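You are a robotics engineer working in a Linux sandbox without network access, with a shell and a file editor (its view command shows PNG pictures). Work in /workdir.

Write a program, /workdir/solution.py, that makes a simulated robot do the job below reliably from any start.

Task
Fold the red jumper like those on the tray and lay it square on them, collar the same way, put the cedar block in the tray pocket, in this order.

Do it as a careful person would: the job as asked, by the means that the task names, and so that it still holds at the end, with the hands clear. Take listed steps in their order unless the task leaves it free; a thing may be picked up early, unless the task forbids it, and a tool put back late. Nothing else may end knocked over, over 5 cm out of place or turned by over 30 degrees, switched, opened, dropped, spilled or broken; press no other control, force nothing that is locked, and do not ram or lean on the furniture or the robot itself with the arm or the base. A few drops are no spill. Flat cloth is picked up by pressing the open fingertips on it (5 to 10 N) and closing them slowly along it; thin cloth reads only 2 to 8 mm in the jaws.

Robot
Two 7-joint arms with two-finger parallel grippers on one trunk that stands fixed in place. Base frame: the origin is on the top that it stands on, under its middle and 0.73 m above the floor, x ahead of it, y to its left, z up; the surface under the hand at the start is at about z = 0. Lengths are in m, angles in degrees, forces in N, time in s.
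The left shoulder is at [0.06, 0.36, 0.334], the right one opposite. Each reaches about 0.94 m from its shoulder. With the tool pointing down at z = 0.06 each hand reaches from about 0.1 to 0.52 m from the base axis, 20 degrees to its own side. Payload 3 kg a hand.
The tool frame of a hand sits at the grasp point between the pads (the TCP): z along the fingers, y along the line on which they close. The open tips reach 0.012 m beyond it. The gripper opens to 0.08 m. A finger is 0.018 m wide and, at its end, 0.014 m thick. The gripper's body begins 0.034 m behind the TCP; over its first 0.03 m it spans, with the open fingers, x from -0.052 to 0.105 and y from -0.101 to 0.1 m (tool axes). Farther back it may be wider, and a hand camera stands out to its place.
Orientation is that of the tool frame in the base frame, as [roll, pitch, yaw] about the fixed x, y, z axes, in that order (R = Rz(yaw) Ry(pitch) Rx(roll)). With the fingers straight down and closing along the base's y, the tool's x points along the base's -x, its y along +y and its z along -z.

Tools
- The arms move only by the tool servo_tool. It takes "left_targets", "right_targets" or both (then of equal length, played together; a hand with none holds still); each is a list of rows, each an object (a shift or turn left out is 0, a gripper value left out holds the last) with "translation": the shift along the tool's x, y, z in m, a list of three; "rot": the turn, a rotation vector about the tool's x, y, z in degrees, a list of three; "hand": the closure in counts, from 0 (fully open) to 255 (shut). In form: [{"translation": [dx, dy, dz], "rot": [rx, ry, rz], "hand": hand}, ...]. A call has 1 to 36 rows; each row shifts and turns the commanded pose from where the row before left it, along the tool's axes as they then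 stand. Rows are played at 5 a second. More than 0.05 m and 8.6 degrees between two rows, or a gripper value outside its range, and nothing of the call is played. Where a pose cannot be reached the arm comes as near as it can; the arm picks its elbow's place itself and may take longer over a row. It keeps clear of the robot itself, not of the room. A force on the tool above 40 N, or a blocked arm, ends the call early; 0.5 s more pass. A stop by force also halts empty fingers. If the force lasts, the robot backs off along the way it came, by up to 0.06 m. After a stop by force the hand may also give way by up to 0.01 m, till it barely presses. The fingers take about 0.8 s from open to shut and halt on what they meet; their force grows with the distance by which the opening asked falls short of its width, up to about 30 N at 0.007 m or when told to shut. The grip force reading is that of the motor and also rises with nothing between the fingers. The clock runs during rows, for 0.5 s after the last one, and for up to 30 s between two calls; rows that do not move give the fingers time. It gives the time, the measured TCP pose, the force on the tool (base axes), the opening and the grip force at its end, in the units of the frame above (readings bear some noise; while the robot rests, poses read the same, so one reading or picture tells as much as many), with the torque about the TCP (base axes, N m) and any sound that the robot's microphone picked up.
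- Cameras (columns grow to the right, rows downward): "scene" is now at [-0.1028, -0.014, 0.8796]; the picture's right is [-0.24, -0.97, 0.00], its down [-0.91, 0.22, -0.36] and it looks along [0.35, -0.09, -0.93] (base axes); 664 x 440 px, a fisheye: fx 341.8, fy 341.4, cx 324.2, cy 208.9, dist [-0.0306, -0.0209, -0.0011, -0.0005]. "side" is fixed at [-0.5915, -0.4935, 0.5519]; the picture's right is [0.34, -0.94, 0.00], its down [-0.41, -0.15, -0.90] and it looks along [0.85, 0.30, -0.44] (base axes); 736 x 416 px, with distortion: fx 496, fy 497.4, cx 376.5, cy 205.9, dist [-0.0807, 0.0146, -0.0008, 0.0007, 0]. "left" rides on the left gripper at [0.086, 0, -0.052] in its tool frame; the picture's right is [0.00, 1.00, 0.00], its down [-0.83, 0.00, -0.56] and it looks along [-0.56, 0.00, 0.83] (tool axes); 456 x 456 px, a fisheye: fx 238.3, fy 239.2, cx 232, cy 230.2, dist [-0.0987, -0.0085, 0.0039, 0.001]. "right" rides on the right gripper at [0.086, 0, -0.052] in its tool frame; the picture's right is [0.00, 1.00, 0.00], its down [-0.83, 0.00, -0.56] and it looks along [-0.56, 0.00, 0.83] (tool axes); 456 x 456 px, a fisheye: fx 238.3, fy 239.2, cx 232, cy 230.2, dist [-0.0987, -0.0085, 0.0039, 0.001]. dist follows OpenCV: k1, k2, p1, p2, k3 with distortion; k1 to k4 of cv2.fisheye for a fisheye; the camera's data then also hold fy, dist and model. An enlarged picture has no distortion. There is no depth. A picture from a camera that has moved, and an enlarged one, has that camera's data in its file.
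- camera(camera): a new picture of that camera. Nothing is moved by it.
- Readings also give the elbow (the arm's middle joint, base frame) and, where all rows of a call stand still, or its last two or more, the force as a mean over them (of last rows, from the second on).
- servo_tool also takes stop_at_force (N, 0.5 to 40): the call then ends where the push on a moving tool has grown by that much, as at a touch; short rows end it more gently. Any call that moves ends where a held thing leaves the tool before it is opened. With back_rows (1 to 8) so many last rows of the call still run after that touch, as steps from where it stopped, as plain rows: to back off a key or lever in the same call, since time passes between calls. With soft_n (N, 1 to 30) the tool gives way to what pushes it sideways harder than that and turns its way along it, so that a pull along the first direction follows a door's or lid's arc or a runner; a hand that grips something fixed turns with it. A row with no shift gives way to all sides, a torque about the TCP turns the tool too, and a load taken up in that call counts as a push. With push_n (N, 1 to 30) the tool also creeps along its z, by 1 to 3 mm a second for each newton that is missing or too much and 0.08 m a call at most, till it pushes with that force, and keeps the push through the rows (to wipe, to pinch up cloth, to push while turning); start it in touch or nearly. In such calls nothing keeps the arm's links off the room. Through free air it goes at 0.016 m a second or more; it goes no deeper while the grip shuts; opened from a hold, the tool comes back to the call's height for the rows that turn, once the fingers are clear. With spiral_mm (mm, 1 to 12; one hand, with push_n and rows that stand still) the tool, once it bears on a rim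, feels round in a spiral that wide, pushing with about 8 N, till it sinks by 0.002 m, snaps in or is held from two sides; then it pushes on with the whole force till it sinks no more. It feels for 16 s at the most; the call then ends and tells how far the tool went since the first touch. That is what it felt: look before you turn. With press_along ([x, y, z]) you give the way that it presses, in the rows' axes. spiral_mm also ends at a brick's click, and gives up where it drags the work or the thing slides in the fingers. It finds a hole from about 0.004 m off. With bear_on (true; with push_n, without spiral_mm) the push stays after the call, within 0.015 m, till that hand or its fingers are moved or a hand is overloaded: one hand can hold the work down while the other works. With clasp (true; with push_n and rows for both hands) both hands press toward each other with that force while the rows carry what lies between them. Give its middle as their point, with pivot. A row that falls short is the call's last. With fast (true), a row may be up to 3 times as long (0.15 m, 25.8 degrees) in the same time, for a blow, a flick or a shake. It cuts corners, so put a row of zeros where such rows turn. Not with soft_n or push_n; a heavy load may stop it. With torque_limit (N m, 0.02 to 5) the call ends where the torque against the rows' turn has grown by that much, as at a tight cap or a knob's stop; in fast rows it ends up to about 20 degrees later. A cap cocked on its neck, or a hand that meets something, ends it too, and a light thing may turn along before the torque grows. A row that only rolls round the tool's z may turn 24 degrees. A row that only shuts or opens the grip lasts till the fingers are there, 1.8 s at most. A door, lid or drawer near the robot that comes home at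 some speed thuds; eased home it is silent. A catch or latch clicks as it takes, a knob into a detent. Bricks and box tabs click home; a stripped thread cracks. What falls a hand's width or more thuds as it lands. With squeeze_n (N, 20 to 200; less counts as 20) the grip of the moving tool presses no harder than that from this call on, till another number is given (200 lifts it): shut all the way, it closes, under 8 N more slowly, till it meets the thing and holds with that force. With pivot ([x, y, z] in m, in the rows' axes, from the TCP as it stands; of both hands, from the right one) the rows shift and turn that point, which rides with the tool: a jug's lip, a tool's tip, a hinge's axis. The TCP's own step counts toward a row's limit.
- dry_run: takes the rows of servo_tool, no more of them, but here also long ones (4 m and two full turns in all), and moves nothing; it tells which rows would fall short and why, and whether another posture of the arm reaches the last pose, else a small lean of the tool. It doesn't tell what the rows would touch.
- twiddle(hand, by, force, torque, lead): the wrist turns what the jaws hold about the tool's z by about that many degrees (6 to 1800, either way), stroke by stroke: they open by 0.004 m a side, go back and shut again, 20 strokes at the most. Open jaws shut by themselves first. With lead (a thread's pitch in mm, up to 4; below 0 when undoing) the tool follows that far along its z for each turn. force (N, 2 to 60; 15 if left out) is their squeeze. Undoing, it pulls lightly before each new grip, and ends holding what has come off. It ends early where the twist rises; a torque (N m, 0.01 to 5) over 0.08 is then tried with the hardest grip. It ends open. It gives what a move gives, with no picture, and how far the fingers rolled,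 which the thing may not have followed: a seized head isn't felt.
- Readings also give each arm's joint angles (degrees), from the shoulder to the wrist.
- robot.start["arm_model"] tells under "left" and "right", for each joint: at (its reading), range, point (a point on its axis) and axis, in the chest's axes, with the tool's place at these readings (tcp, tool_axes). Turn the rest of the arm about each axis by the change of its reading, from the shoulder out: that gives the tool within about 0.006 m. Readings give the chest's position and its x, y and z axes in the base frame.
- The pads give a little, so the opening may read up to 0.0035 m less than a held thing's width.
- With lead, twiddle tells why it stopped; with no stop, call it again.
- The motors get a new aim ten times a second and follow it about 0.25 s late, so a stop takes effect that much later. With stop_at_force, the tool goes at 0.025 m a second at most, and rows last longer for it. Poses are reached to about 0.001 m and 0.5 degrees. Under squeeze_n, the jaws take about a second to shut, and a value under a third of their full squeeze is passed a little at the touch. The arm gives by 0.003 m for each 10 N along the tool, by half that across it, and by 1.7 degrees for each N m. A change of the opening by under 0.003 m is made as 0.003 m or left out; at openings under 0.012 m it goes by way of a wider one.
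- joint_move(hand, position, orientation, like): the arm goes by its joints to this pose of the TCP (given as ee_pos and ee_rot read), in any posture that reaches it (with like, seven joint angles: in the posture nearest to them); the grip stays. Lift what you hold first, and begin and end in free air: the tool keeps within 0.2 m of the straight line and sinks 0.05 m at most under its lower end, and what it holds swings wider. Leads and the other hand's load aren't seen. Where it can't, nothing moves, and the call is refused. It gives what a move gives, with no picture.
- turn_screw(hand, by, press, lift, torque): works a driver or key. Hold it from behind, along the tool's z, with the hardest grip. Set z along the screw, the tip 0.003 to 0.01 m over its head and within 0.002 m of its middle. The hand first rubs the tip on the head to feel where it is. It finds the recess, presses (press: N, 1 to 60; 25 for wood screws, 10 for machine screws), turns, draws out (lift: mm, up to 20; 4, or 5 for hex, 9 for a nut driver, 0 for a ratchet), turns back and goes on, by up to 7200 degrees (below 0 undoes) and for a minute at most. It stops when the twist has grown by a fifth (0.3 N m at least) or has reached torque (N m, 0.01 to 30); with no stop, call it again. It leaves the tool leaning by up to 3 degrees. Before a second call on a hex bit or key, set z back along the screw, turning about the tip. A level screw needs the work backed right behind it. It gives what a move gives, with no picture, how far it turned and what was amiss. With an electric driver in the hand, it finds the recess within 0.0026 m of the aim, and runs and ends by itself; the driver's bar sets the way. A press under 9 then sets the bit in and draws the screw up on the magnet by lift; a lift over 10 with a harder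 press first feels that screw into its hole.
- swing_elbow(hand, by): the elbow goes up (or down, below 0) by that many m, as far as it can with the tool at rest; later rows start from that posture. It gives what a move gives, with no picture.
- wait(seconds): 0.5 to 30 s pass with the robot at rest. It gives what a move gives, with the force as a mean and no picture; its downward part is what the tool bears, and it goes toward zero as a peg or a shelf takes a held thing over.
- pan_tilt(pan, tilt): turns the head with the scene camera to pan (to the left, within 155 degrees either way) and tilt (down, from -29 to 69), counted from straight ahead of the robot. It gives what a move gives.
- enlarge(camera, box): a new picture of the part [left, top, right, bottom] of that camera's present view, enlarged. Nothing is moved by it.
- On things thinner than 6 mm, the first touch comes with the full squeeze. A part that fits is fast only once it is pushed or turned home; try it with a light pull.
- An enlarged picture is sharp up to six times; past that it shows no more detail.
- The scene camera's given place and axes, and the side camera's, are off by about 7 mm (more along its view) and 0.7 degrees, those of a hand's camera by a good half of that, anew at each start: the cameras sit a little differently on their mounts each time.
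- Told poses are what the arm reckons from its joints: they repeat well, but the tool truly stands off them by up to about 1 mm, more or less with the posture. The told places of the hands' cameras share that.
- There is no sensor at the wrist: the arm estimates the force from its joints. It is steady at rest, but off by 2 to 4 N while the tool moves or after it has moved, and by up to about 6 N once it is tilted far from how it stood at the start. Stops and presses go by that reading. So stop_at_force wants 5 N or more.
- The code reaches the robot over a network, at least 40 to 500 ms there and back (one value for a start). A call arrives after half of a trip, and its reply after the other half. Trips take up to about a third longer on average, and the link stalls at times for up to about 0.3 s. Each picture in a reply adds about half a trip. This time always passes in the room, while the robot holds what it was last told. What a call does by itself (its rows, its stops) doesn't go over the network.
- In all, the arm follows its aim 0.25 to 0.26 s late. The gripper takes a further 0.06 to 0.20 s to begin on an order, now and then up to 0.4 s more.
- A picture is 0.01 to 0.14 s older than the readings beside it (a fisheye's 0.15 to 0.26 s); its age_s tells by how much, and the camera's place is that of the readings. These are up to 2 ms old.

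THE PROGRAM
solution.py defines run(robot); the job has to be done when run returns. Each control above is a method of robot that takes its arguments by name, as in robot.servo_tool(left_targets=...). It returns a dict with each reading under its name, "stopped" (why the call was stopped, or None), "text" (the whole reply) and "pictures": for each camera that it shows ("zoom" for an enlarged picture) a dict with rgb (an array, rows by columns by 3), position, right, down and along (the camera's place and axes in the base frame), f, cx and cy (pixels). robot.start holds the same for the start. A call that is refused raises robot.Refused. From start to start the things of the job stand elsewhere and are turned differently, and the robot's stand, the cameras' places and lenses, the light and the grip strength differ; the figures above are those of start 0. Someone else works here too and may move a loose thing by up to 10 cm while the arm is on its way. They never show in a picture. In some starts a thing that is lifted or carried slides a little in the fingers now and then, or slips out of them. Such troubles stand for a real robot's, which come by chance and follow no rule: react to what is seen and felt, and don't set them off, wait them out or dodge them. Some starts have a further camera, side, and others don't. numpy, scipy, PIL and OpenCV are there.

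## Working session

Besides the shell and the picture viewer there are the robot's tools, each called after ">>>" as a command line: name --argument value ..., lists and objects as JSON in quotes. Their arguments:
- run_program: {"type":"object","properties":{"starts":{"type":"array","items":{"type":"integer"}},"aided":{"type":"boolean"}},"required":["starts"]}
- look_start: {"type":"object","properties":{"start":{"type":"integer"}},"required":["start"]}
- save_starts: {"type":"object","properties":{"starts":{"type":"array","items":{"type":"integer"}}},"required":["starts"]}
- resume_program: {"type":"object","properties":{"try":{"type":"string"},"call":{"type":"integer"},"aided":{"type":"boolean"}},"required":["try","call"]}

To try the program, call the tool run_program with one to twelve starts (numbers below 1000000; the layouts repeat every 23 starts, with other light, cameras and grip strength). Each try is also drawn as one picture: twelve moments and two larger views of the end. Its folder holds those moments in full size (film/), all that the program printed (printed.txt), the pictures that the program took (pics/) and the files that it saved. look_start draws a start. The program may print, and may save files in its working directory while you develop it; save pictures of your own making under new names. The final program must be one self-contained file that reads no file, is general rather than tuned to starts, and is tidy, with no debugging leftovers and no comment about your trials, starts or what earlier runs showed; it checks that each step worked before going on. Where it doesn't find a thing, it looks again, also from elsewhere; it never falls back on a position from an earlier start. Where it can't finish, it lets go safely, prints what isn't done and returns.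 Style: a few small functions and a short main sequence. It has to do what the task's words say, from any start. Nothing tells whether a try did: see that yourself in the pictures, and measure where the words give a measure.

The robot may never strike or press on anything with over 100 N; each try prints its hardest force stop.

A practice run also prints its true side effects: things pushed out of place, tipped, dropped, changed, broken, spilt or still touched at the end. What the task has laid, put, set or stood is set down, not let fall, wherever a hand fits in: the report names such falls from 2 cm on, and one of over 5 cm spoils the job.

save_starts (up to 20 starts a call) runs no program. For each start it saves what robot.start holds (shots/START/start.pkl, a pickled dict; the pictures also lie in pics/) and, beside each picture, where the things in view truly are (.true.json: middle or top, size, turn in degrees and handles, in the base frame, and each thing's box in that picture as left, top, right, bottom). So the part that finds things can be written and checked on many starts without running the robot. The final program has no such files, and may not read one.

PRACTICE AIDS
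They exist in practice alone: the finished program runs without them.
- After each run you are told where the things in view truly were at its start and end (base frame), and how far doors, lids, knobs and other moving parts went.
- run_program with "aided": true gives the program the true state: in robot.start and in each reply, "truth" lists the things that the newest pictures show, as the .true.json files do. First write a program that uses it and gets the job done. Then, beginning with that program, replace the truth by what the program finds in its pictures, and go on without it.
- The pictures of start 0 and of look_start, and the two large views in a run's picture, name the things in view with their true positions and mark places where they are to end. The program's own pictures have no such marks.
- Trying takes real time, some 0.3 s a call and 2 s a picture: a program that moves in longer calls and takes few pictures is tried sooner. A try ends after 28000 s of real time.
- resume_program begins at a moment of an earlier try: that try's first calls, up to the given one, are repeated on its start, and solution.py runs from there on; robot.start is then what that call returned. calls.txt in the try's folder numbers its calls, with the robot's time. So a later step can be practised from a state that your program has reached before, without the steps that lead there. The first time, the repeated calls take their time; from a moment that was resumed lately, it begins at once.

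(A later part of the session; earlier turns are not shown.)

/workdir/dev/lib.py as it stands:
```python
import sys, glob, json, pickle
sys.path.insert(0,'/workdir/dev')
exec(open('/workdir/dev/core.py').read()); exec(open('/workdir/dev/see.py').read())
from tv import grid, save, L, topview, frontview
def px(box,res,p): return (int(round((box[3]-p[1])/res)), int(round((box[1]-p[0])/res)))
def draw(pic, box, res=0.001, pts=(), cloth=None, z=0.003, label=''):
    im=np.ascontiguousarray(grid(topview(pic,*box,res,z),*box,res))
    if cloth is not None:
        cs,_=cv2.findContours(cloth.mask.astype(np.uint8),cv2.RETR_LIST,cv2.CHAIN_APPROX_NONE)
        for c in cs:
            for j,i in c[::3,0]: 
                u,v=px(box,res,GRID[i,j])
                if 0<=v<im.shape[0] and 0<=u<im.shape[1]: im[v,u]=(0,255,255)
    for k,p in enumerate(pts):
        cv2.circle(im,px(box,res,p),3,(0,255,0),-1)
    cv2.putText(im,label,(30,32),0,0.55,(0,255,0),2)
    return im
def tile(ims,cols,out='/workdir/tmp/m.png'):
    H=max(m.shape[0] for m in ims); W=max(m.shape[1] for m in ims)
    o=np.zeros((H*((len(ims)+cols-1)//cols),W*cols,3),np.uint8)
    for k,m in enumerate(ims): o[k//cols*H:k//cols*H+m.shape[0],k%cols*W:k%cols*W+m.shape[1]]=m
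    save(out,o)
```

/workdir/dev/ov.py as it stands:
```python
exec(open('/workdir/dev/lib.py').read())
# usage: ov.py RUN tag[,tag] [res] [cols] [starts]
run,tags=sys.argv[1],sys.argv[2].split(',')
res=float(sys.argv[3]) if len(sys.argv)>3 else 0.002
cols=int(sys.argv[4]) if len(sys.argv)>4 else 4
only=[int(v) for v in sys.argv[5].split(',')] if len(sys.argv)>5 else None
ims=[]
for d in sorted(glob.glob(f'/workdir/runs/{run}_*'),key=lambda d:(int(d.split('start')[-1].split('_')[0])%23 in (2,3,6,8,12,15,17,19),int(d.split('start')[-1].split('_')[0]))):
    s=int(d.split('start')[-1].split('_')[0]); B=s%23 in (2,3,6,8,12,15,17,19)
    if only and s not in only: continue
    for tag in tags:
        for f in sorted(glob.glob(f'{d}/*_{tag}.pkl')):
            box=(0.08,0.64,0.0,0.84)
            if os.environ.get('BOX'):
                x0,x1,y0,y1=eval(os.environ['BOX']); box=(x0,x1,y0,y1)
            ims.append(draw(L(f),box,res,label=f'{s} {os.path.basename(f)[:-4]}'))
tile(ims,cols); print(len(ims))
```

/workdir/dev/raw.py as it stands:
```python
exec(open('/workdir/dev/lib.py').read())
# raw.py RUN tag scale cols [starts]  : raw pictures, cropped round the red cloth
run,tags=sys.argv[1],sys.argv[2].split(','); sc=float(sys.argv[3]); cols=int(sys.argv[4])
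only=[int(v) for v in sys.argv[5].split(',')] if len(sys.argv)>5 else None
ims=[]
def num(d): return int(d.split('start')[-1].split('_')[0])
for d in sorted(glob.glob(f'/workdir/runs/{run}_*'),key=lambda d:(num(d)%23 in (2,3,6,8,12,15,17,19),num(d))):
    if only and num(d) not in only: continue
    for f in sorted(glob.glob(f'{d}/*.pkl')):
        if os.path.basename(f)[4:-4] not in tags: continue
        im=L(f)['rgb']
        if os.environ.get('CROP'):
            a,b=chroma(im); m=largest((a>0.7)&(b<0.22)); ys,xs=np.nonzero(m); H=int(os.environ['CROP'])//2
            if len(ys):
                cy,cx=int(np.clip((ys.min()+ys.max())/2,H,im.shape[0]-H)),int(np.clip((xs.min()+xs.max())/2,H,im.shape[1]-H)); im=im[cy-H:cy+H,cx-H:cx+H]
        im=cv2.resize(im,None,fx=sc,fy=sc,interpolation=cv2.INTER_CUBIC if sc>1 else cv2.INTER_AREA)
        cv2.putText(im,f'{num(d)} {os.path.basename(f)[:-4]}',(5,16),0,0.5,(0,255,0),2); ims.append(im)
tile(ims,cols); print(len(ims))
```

View /workdir/tmp/m.png

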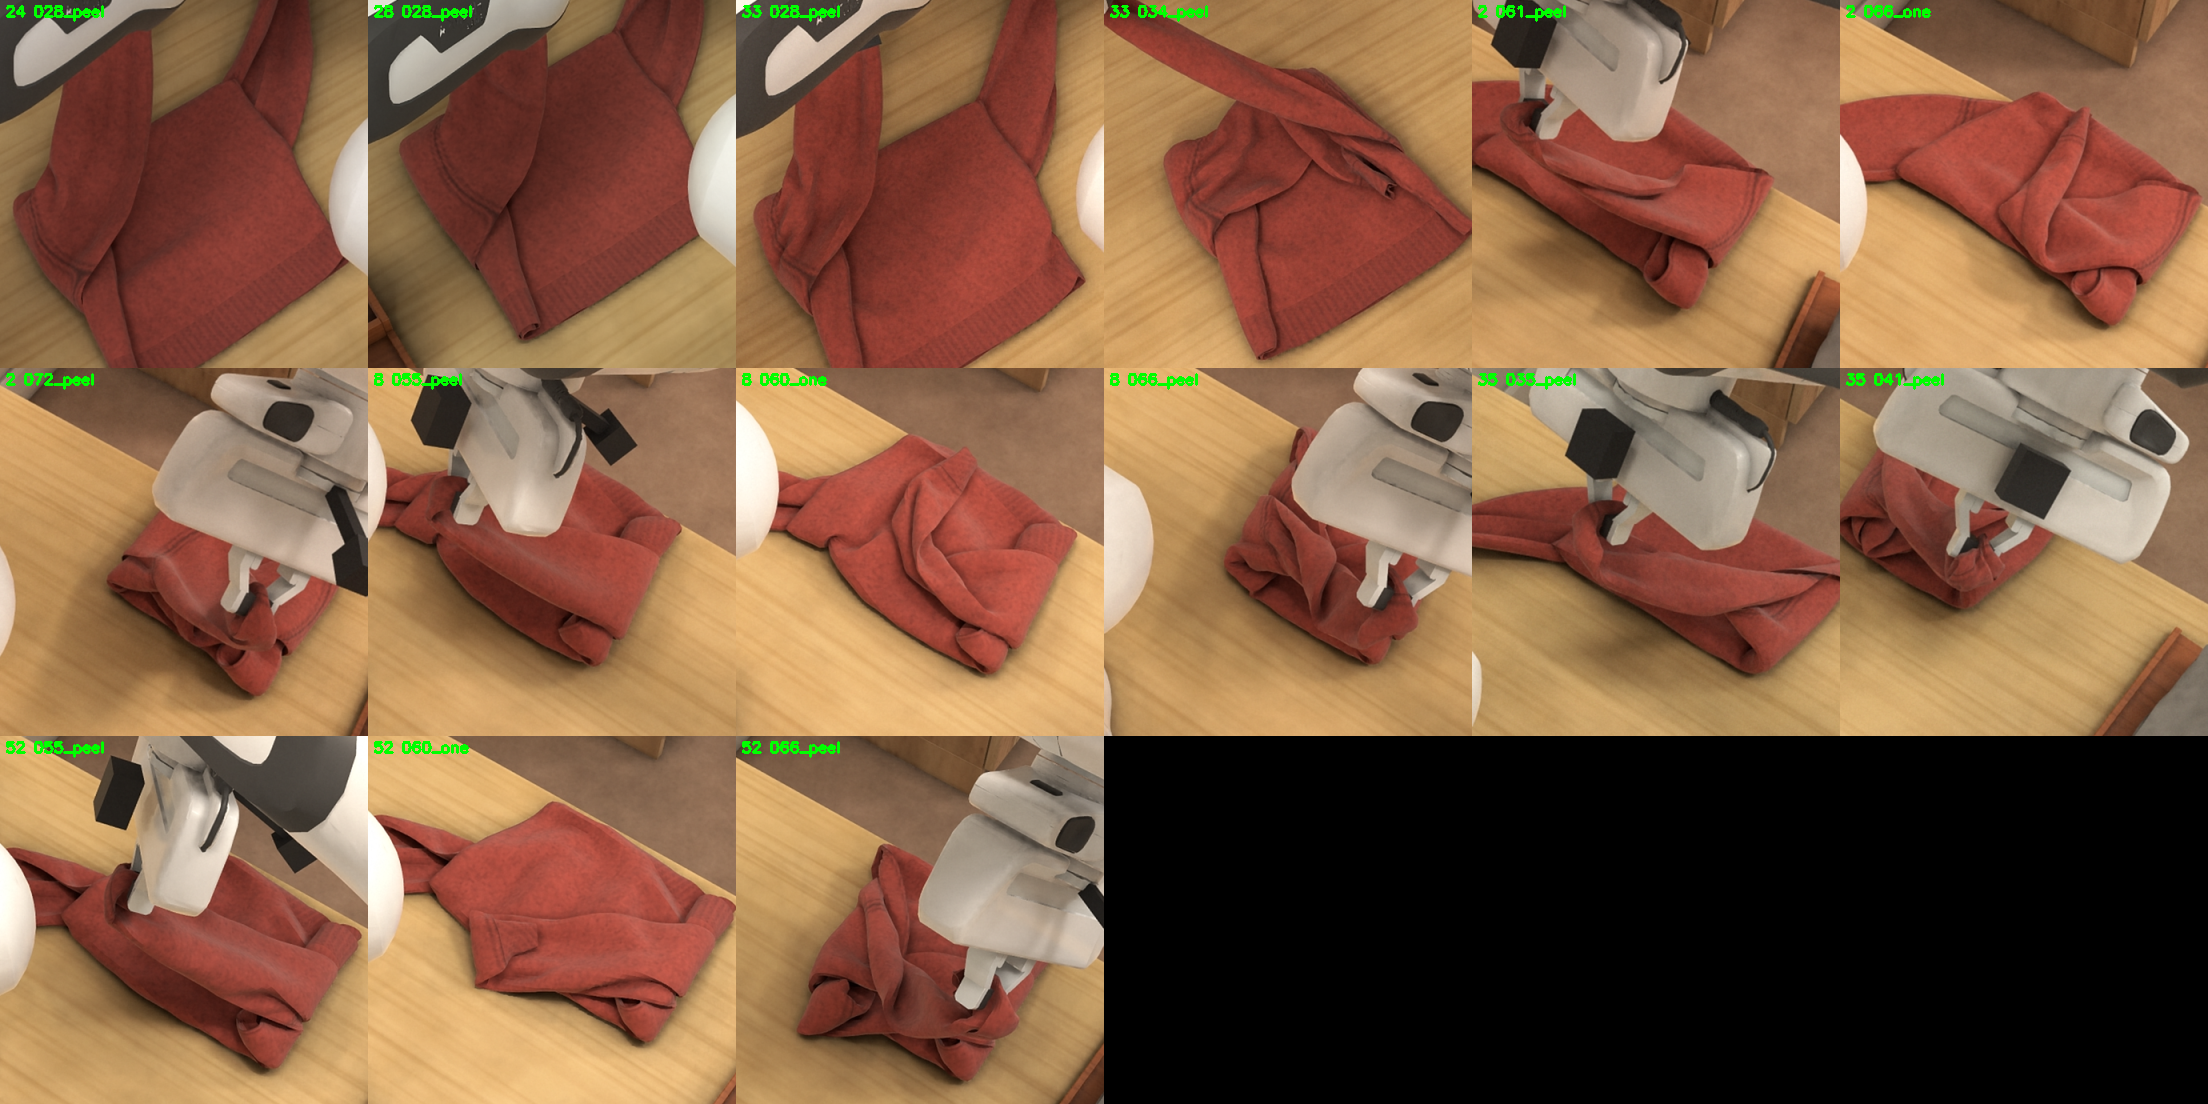

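```bash
cd /workdir && for s in 0 5 24 28 33 50 62 2 8 35 52; do echo "## $s"; sed -n '/^edges/,/^cuff/p' runs/017_start$s/log.txt | grep "near\|neck\|cuff\|   T\|MISS" | sed 's/ q \[.*//' | cut -c1-150 | tail -n +2; done | head -150
```

```text
## 0
    near [0.202 0.784 0.019] [181.   0.   0.] F [-1.0, -0.9, -0.3] w 0.05
    near [0.202 0.785 0.015] [181.   0.   0.] F [-0.5, 0.4, 6.9] w 0.0503
    near [0.202 0.785 0.015] [181.   0.   0.] F [0.0, 1.3, 6.8] w 0.007
    near [0.438 0.199 0.768] [-75.   9.  -4.] F [-1.8, -0.8, -2.7] w 0.0045
    T [[0.472, 0.207, 0.119], [0.435, 0.214, 0.757], [0.484, 0.219, 0.6], [0.434, 0.143, 0.327]] [0.491, 0.145, 0.456] 0.08 0.788
neck off -28.351
    near [0.44 0.2  0.77] [-47.   9.  -4.] F [0.6, -1.1, -3.8] w 0.0045
    T [[0.472, 0.211, 0.123], [0.431, 0.211, 0.759], [0.478, 0.233, 0.602], [0.444, 0.156, 0.33]] [0.503, 0.165, 0.458] 0.09 0.792
    near [0.46  0.631 0.422] [-47.   0.   0.] F [-0.2, -0.2, -0.9] w 0.0045
    T [[0.473, 0.399, 0.006], [0.449, 0.643, 0.413], [0.466, 0.68, 0.256], [0.482, 0.554, 0.004]] [0.514, 0.649, 0.108] 0.17 0.44
cuff [0.445 0.401] [-0.208  0.978]
## 5
    near [0.2   0.738 0.02 ] [180.   0.   0.] F [-0.2, -0.5, -0.3] w 0.05
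    near [0.201 0.738 0.014] [180.   0.   0.] F [0.0, 1.1, 6.9] w 0.0502
    near [0.2   0.738 0.014] [180.   0.   0.] F [1.4, 0.8, 5.6] w 0.005
    near [0.439 0.206 0.768] [-75.   9.  -4.] F [-1.4, -0.2, -1.4] w 0.0044
    T [[0.457, 0.089, 0.02], [0.433, 0.218, 0.761], [0.51, 0.161, 0.514], [0.427, 0.211, 0.225]] [0.505, 0.196, 0.357] 0.1 0.777
neck off 11.449
    near [0.461 0.638 0.422] [-75.   0.   0.] F [-0.1, 0.1, -0.8] w 0.0044
    T [[0.467, 0.134, 0.008], [0.455, 0.651, 0.417], [0.501, 0.641, 0.16], [0.473, 0.419, 0.001]] [0.497, 0.578, 0.01] 0.3 0.431
cuff [0.456 0.162] [0.108 0.994]
## 24
    near [0.257 0.744 0.019] [157.   0.   0.] F [-0.5, 0.3, 1.7] w 0.05
    near [0.257 0.744 0.014] [157.   0.   0.] F [0.1, 0.7, 1.0] w 0.05
    near [0.257 0.744 0.014] [157.   0.   0.] F [-0.2, 1.0, 2.2] w 0.0034
    near [0.438 0.18  0.77 ] [-75.  10.  -5.] F [-1.4, 0.3, -0.1] w 0.0032
    T [[0.414, 0.08, 0.02], [0.433, 0.192, 0.758], [0.478, 0.098, 0.519], [0.452, 0.192, 0.227]] [0.478, 0.118, 0.359] 0.1 0.78
neck off -44.611
    near [0.44 0.18 0.77] [-30.  10.  -5.] F [-0.9, -0.4, -0.6] w 0.0032
    T [[0.471, 0.091, 0.019], [0.429, 0.183, 0.758], [0.522, 0.142, 0.521], [0.444, 0.2, 0.229]] [0.509, 0.158, 0.361] 0.09 0.781
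    near [0.46 0.61 0.42] [-30.   0.   0.] F [0.2, 0.4, 1.4] w 0.0032
    T [[0.463, 0.107, 0.008], [0.446, 0.614, 0.409], [0.476, 0.608, 0.158], [0.481, 0.393, 0.001]] [0.494, 0.537, 0.012] 0.32 0.429
cuff [0.454 0.122] [0.104 0.995]
## 28
    near [0.2   0.733 0.019] [179.   0.   0.] F [-2.6, -0.2, 1.6] w 0.0501
    near [0.2   0.733 0.015] [179.   0.   0.] F [-1.6, -0.3, 1.2] w 0.0501
    near [0.2   0.733 0.015] [179.   0.   0.] F [-1.1, -0.7, 2.7] w 0.0039
    near [0.439 0.206 0.77 ] [-75.   9.  -4.] F [-1.4, -1.6, -0.3] w 0.0036
    T [[0.426, 0.119, 0.017], [0.432, 0.22, 0.76], [0.445, 0.116, 0.518], [0.46, 0.211, 0.227]] [0.476, 0.139, 0.358] 0.09 0.779
neck off -34.943
    near [0.44  0.206 0.77 ] [-40.   9.  -4.] F [-1.3, -0.6, -0.4] w 0.0036
    T [[0.455, 0.113, 0.019], [0.426, 0.213, 0.759], [0.498, 0.137, 0.519], [0.447, 0.223, 0.229]] [0.508, 0.177, 0.359] 0.09 0.78
    near [0.46  0.637 0.421] [-40.   0.   0.] F [-1.2, -0.3, 0.4] w 0.0036
    T [[0.461, 0.132, 0.01], [0.445, 0.645, 0.413], [0.494, 0.634, 0.16], [0.47, 0.42, 0.001]] [0.513, 0.572, 0.014] 0.32 0.43
cuff [0.444 0.16 ] [0.109 0.994]
## 33
    near [0.217 0.638 0.019] [161.   0.   0.] F [-0.2, 0.2, 0.4] w 0.05
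    near [0.217 0.638 0.013] [161.   0.   0.] F [0.2, 0.8, 1.8] w 0.05
    near [0.216 0.637 0.015] [161.   0.   0.] F [-1.0, 0.0, 0.2] w 0.0046
    near [0.438 0.179 0.769] [-75.  10.  -5.] F [-2.3, -0.7, -1.6] w 0.0044
    T [[0.514, 0.091, 0.017], [0.436, 0.189, 0.759], [0.512, 0.158, 0.508], [0.415, 0.157, 0.221]] [0.488, 0.203, 0.352] 0.11 0.778
neck off 30.169
    near [0.44 0.18 0.77] [-105.   10.   -5.] F [0.0, 0.1, -1.4] w 0.0044
    T [[0.47, 0.096, 0.013], [0.444, 0.19, 0.761], [0.49, 0.123, 0.507], [0.416, 0.184, 0.221]] [0.498, 0.174, 0.351] 0.1 0.778
    near [0.461 0.61  0.42 ] [-105.    0.    0.] F [0.8, 0.1, -0.7] w 0.0044
    T [[0.484, 0.118, 0.007], [0.463, 0.621, 0.411], [0.496, 0.589, 0.151], [0.449, 0.386, 0.001]] [0.458, 0.537, 0.01] 0.28 0.427
cuff [0.465 0.13 ] [-0.185  0.983]
## 50
    near [0.286 0.682 0.019] [165.   0.   0.] F [-1.3, 0.7, -1.3] w 0.05
    near [0.286 0.682 0.015] [165.   0.   0.] F [-2.7, 2.7, 6.6] w 0.05
    near [0.286 0.682 0.015] [165.   0.   0.] F [-3.8, 0.1, 6.7] w 0.0038
    near [0.439 0.184 0.771] [-75.  10.  -5.] F [1.0, -0.6, -2.9] w 0.0036
    T [[0.494, 0.098, 0.026], [0.436, 0.196, 0.762], [0.489, 0.206, 0.513], [0.424, 0.129, 0.23]] [0.432, 0.212, 0.357] 0.11 0.778
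neck off 85.904
    near [0.44 0.18 0.77] [-161.   10.   -5.] F [-1.1, 3.6, -3.0] w 0.0036
    T [[0.364, 0.179, 0.015], [0.454, 0.185, 0.763], [0.425, 0.111, 0.507], [0.432, 0.205, 0.221]] [0.472, 0.138, 0.352] 0.1 0.774
    near [0.462 0.61  0.421] [-161.    0.    0.] F [0.8, 2.0, -0.9] w 0.0036
    T [[0.382, 0.152, 0.006], [0.475, 0.616, 0.413], [0.481, 0.58, 0.157], [0.447, 0.405, 0.001]] [0.464, 0.567, 0.008] 0.29 0.426
cuff [0.407 0.149] [0.407 0.913]
## 62
    near [0.121 0.737 0.019] [191.   0.   0.] F [1.8, 1.4, -0.7] w 0.0499
    near [0.121 0.738 0.012] [191.   0.   0.] F [0.9, 2.0, 8.6] w 0.0499
    near [0.121 0.736 0.013] [191.   0.   0.] F [1.5, 0.4, -0.5] w 0.0029
    near [0.438 0.211 0.772] [-75.   9.  -3.] F [-0.9, -0.7, -0.3] w 0.0026
    T [[0.436, 0.17, 0.011], [0.438, 0.215, 0.764], [0.499, 0.176, 0.505], [0.423, 0.208, 0.219]] [0.487, 0.239, 0.352] 0.1 0.782
neck off 28.57
    near [0.44  0.211 0.77 ] [-104.    9.   -3.] F [0.1, -0.8, -0.7] w 0.0026
    T [[0.421, 0.169, 0.008], [0.442, 0.215, 0.763], [0.476, 0.153, 0.502], [0.419, 0.226, 0.217]] [0.493, 0.213, 0.348] 0.08 0.78
    near [0.459 0.641 0.42 ] [-104.    0.    0.] F [0.3, -0.9, -0.1] w 0.0026
    T [[0.425, 0.175, 0.008], [0.46, 0.646, 0.413], [0.483, 0.613, 0.148], [0.456, 0.423, 0.001]] [0.437, 0.579, 0.002] 0.27 0.43
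cuff [0.444 0.175] [0.251 0.968]
## 2
    near [0.195 0.771 0.019] [168.   0.   0.] F [1.2, 0.0, 1.2] w 0.0499
    near [0.195 0.771 0.014] [168.   0.   0.] F [1.1, 0.0, 1.5] w 0.0499
    near [0.195 0.771 0.014] [168.   0.   0.] F [1.0, 0.4, 1.3] w 0.0044
    near [0.417 0.183 0.77 ] [50.  7. -4.] F [2.4, 0.9, -0.1] w 0.0041
    T [[0.421, 0.155, 0.011], [0.427, 0.19, 0.764], [0.349, 0.145, 0.509], [0.429, 0.262, 0.232]] [0.366, 0.174, 0.351] 0.09 0.779
neck off 21.421
    near [0.416 0.18  0.77 ] [29.  7. -4.] F [-0.8, -1.1, -0.6] w 0.0041
    T [[0.431, 0.119, 0.012], [0.428, 0.184, 0.764], [0.336, 0.161, 0.508], [0.425, 0.243, 0.227]] [0.356, 0.166, 0.35] 0.09 0.779
    near [0.438 0.61  0.42 ] [29.  0.  0.] F [-0.5, -1.0, -2.6] w 0.0041
    T [[0.449, 0.15, 0.007], [0.45, 0.614, 0.413], [0.388, 0.623, 0.156], [0.409, 0.429, 0.001]] [0.421, 0.587, 0.002] 0.27 0.429
cuff [0.429 0.169] [-0.041  0.999]
## 8
    near [0.176 0.659 0.019] [174.   0.   0.] F [-0.1, -0.9, 0.6] w 0.0499
    near [0.176 0.659 0.013] [174.   0.   0.] F [-1.0, -1.8, 4.1] w 0.0499
    near [0.176 0.658 0.014] [174.   0.   0.] F [0.1, -1.0, 0.6] w 0.0038
    near [0.356 0.183 0.772] [50.  1. -1.] F [0.3, -0.7, -1.0] w 0.0038
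    T [[0.317, 0.152, 0.011], [0.363, 0.19, 0.763], [0.272, 0.187, 0.513], [0.376, 0.244, 0.228]] [0.292, 0.194, 0.354] 0.09 0.78
neck off 1.631
    near [0.374 0.61  0.421] [50.  0.  0.] F [-0.4, -2.1, 0.1] w 0.0038
    T [[0.31, 0.146, 0.011], [0.381, 0.618, 0.412], [0.337, 0.62, 0.155], [0.374, 0.424, 0.001]] [0.363, 0.569, 0.003] 0.3 0.429
cuff [0.329 0.164] [0.146 0.989]
## 35
    near [0.125 0.615 0.02 ] [ 23. -18.  -8.] F [0.0, -0.7, 0.2] w 0.05
    near [0.124 0.614 0.015] [ 23. -18.  -8.] F [0.0, -0.6, 7.3] w 0.05
    near [0.123 0.614 0.015] [ 23. -18.  -8.] F [0.3, -0.9, 1.1] w 0.0146
    near [0.123 0.614 0.014] [ 23. -18.  -8.] F [-0.3, -0.7, 0.0] w 0.0027
    near [0.42  0.178 0.769] [-130.    8.   -4.] F [-0.3, 0.1, -2.6] w 0.0027
    T [[0.443, 0.145, 0.013], [0.422, 0.177, 0.759], [0.347, 0.169, 0.508], [0.466, 0.234, 0.231]] [0.374, 0.189, 0.351] 0.09 0.78
neck off 3.057
    near [0.442 0.61  0.419] [-130.    0.    0.] F [-0.4, -0.7, -0.2] w 0.0027
    T [[0.422, 0.123, 0.012], [0.443, 0.61, 0.408], [0.409, 0.615, 0.154], [0.414, 0.398, 0.001]] [0.435, 0.554, 0.002] 0.25 0.431
cuff [0.412 0.143] [0.019 1.   ]
## 52
    near [0.21  0.771 0.019] [165.   0.   0.] F [0.4, -0.6, 0.2] w 0.0501
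    near [0.209 0.771 0.014] [165.   0.   0.] F [-1.6, -3.4, 9.8] w 0.0497
    near [0.21  0.771 0.014] [165.   0.   0.] F [0.5, 0.2, -0.4] w 0.0042
    near [0.404 0.181 0.772] [50.  6. -3.] F [-0.7, -0.2, -2.6] w 0.0039
    T [[0.367, 0.148, 0.018], [0.413, 0.189, 0.763], [0.328, 0.164, 0.515], [0.416, 0.253, 0.236]] [0.35, 0.174, 0.357] 0.09 0.782
neck off 8.595
    near [0.426 0.611 0.419] [50.  0.  0.] F [0.4, -1.5, -1.8] w 0.0039
    T [[0.345, 0.157, 0.009], [0.433, 0.619, 0.41], [0.384, 0.631, 0.159], [0.429, 0.422, 0.001]] [0.404, 0.567, 0.01] 0.28 0.43
cuff [0.366 0.162] [0.246 0.969]
```

```bash
cd /workdir && python3 dev/raw.py 017 hang 0.6 8 && cp tmp/m.png tmp/a.png; BOX="(-0.05,0.4,0.45,0.88)" python3 dev/ov.py 017 heap 0.001 4 0,5,2,8
```

```text
18
4
```

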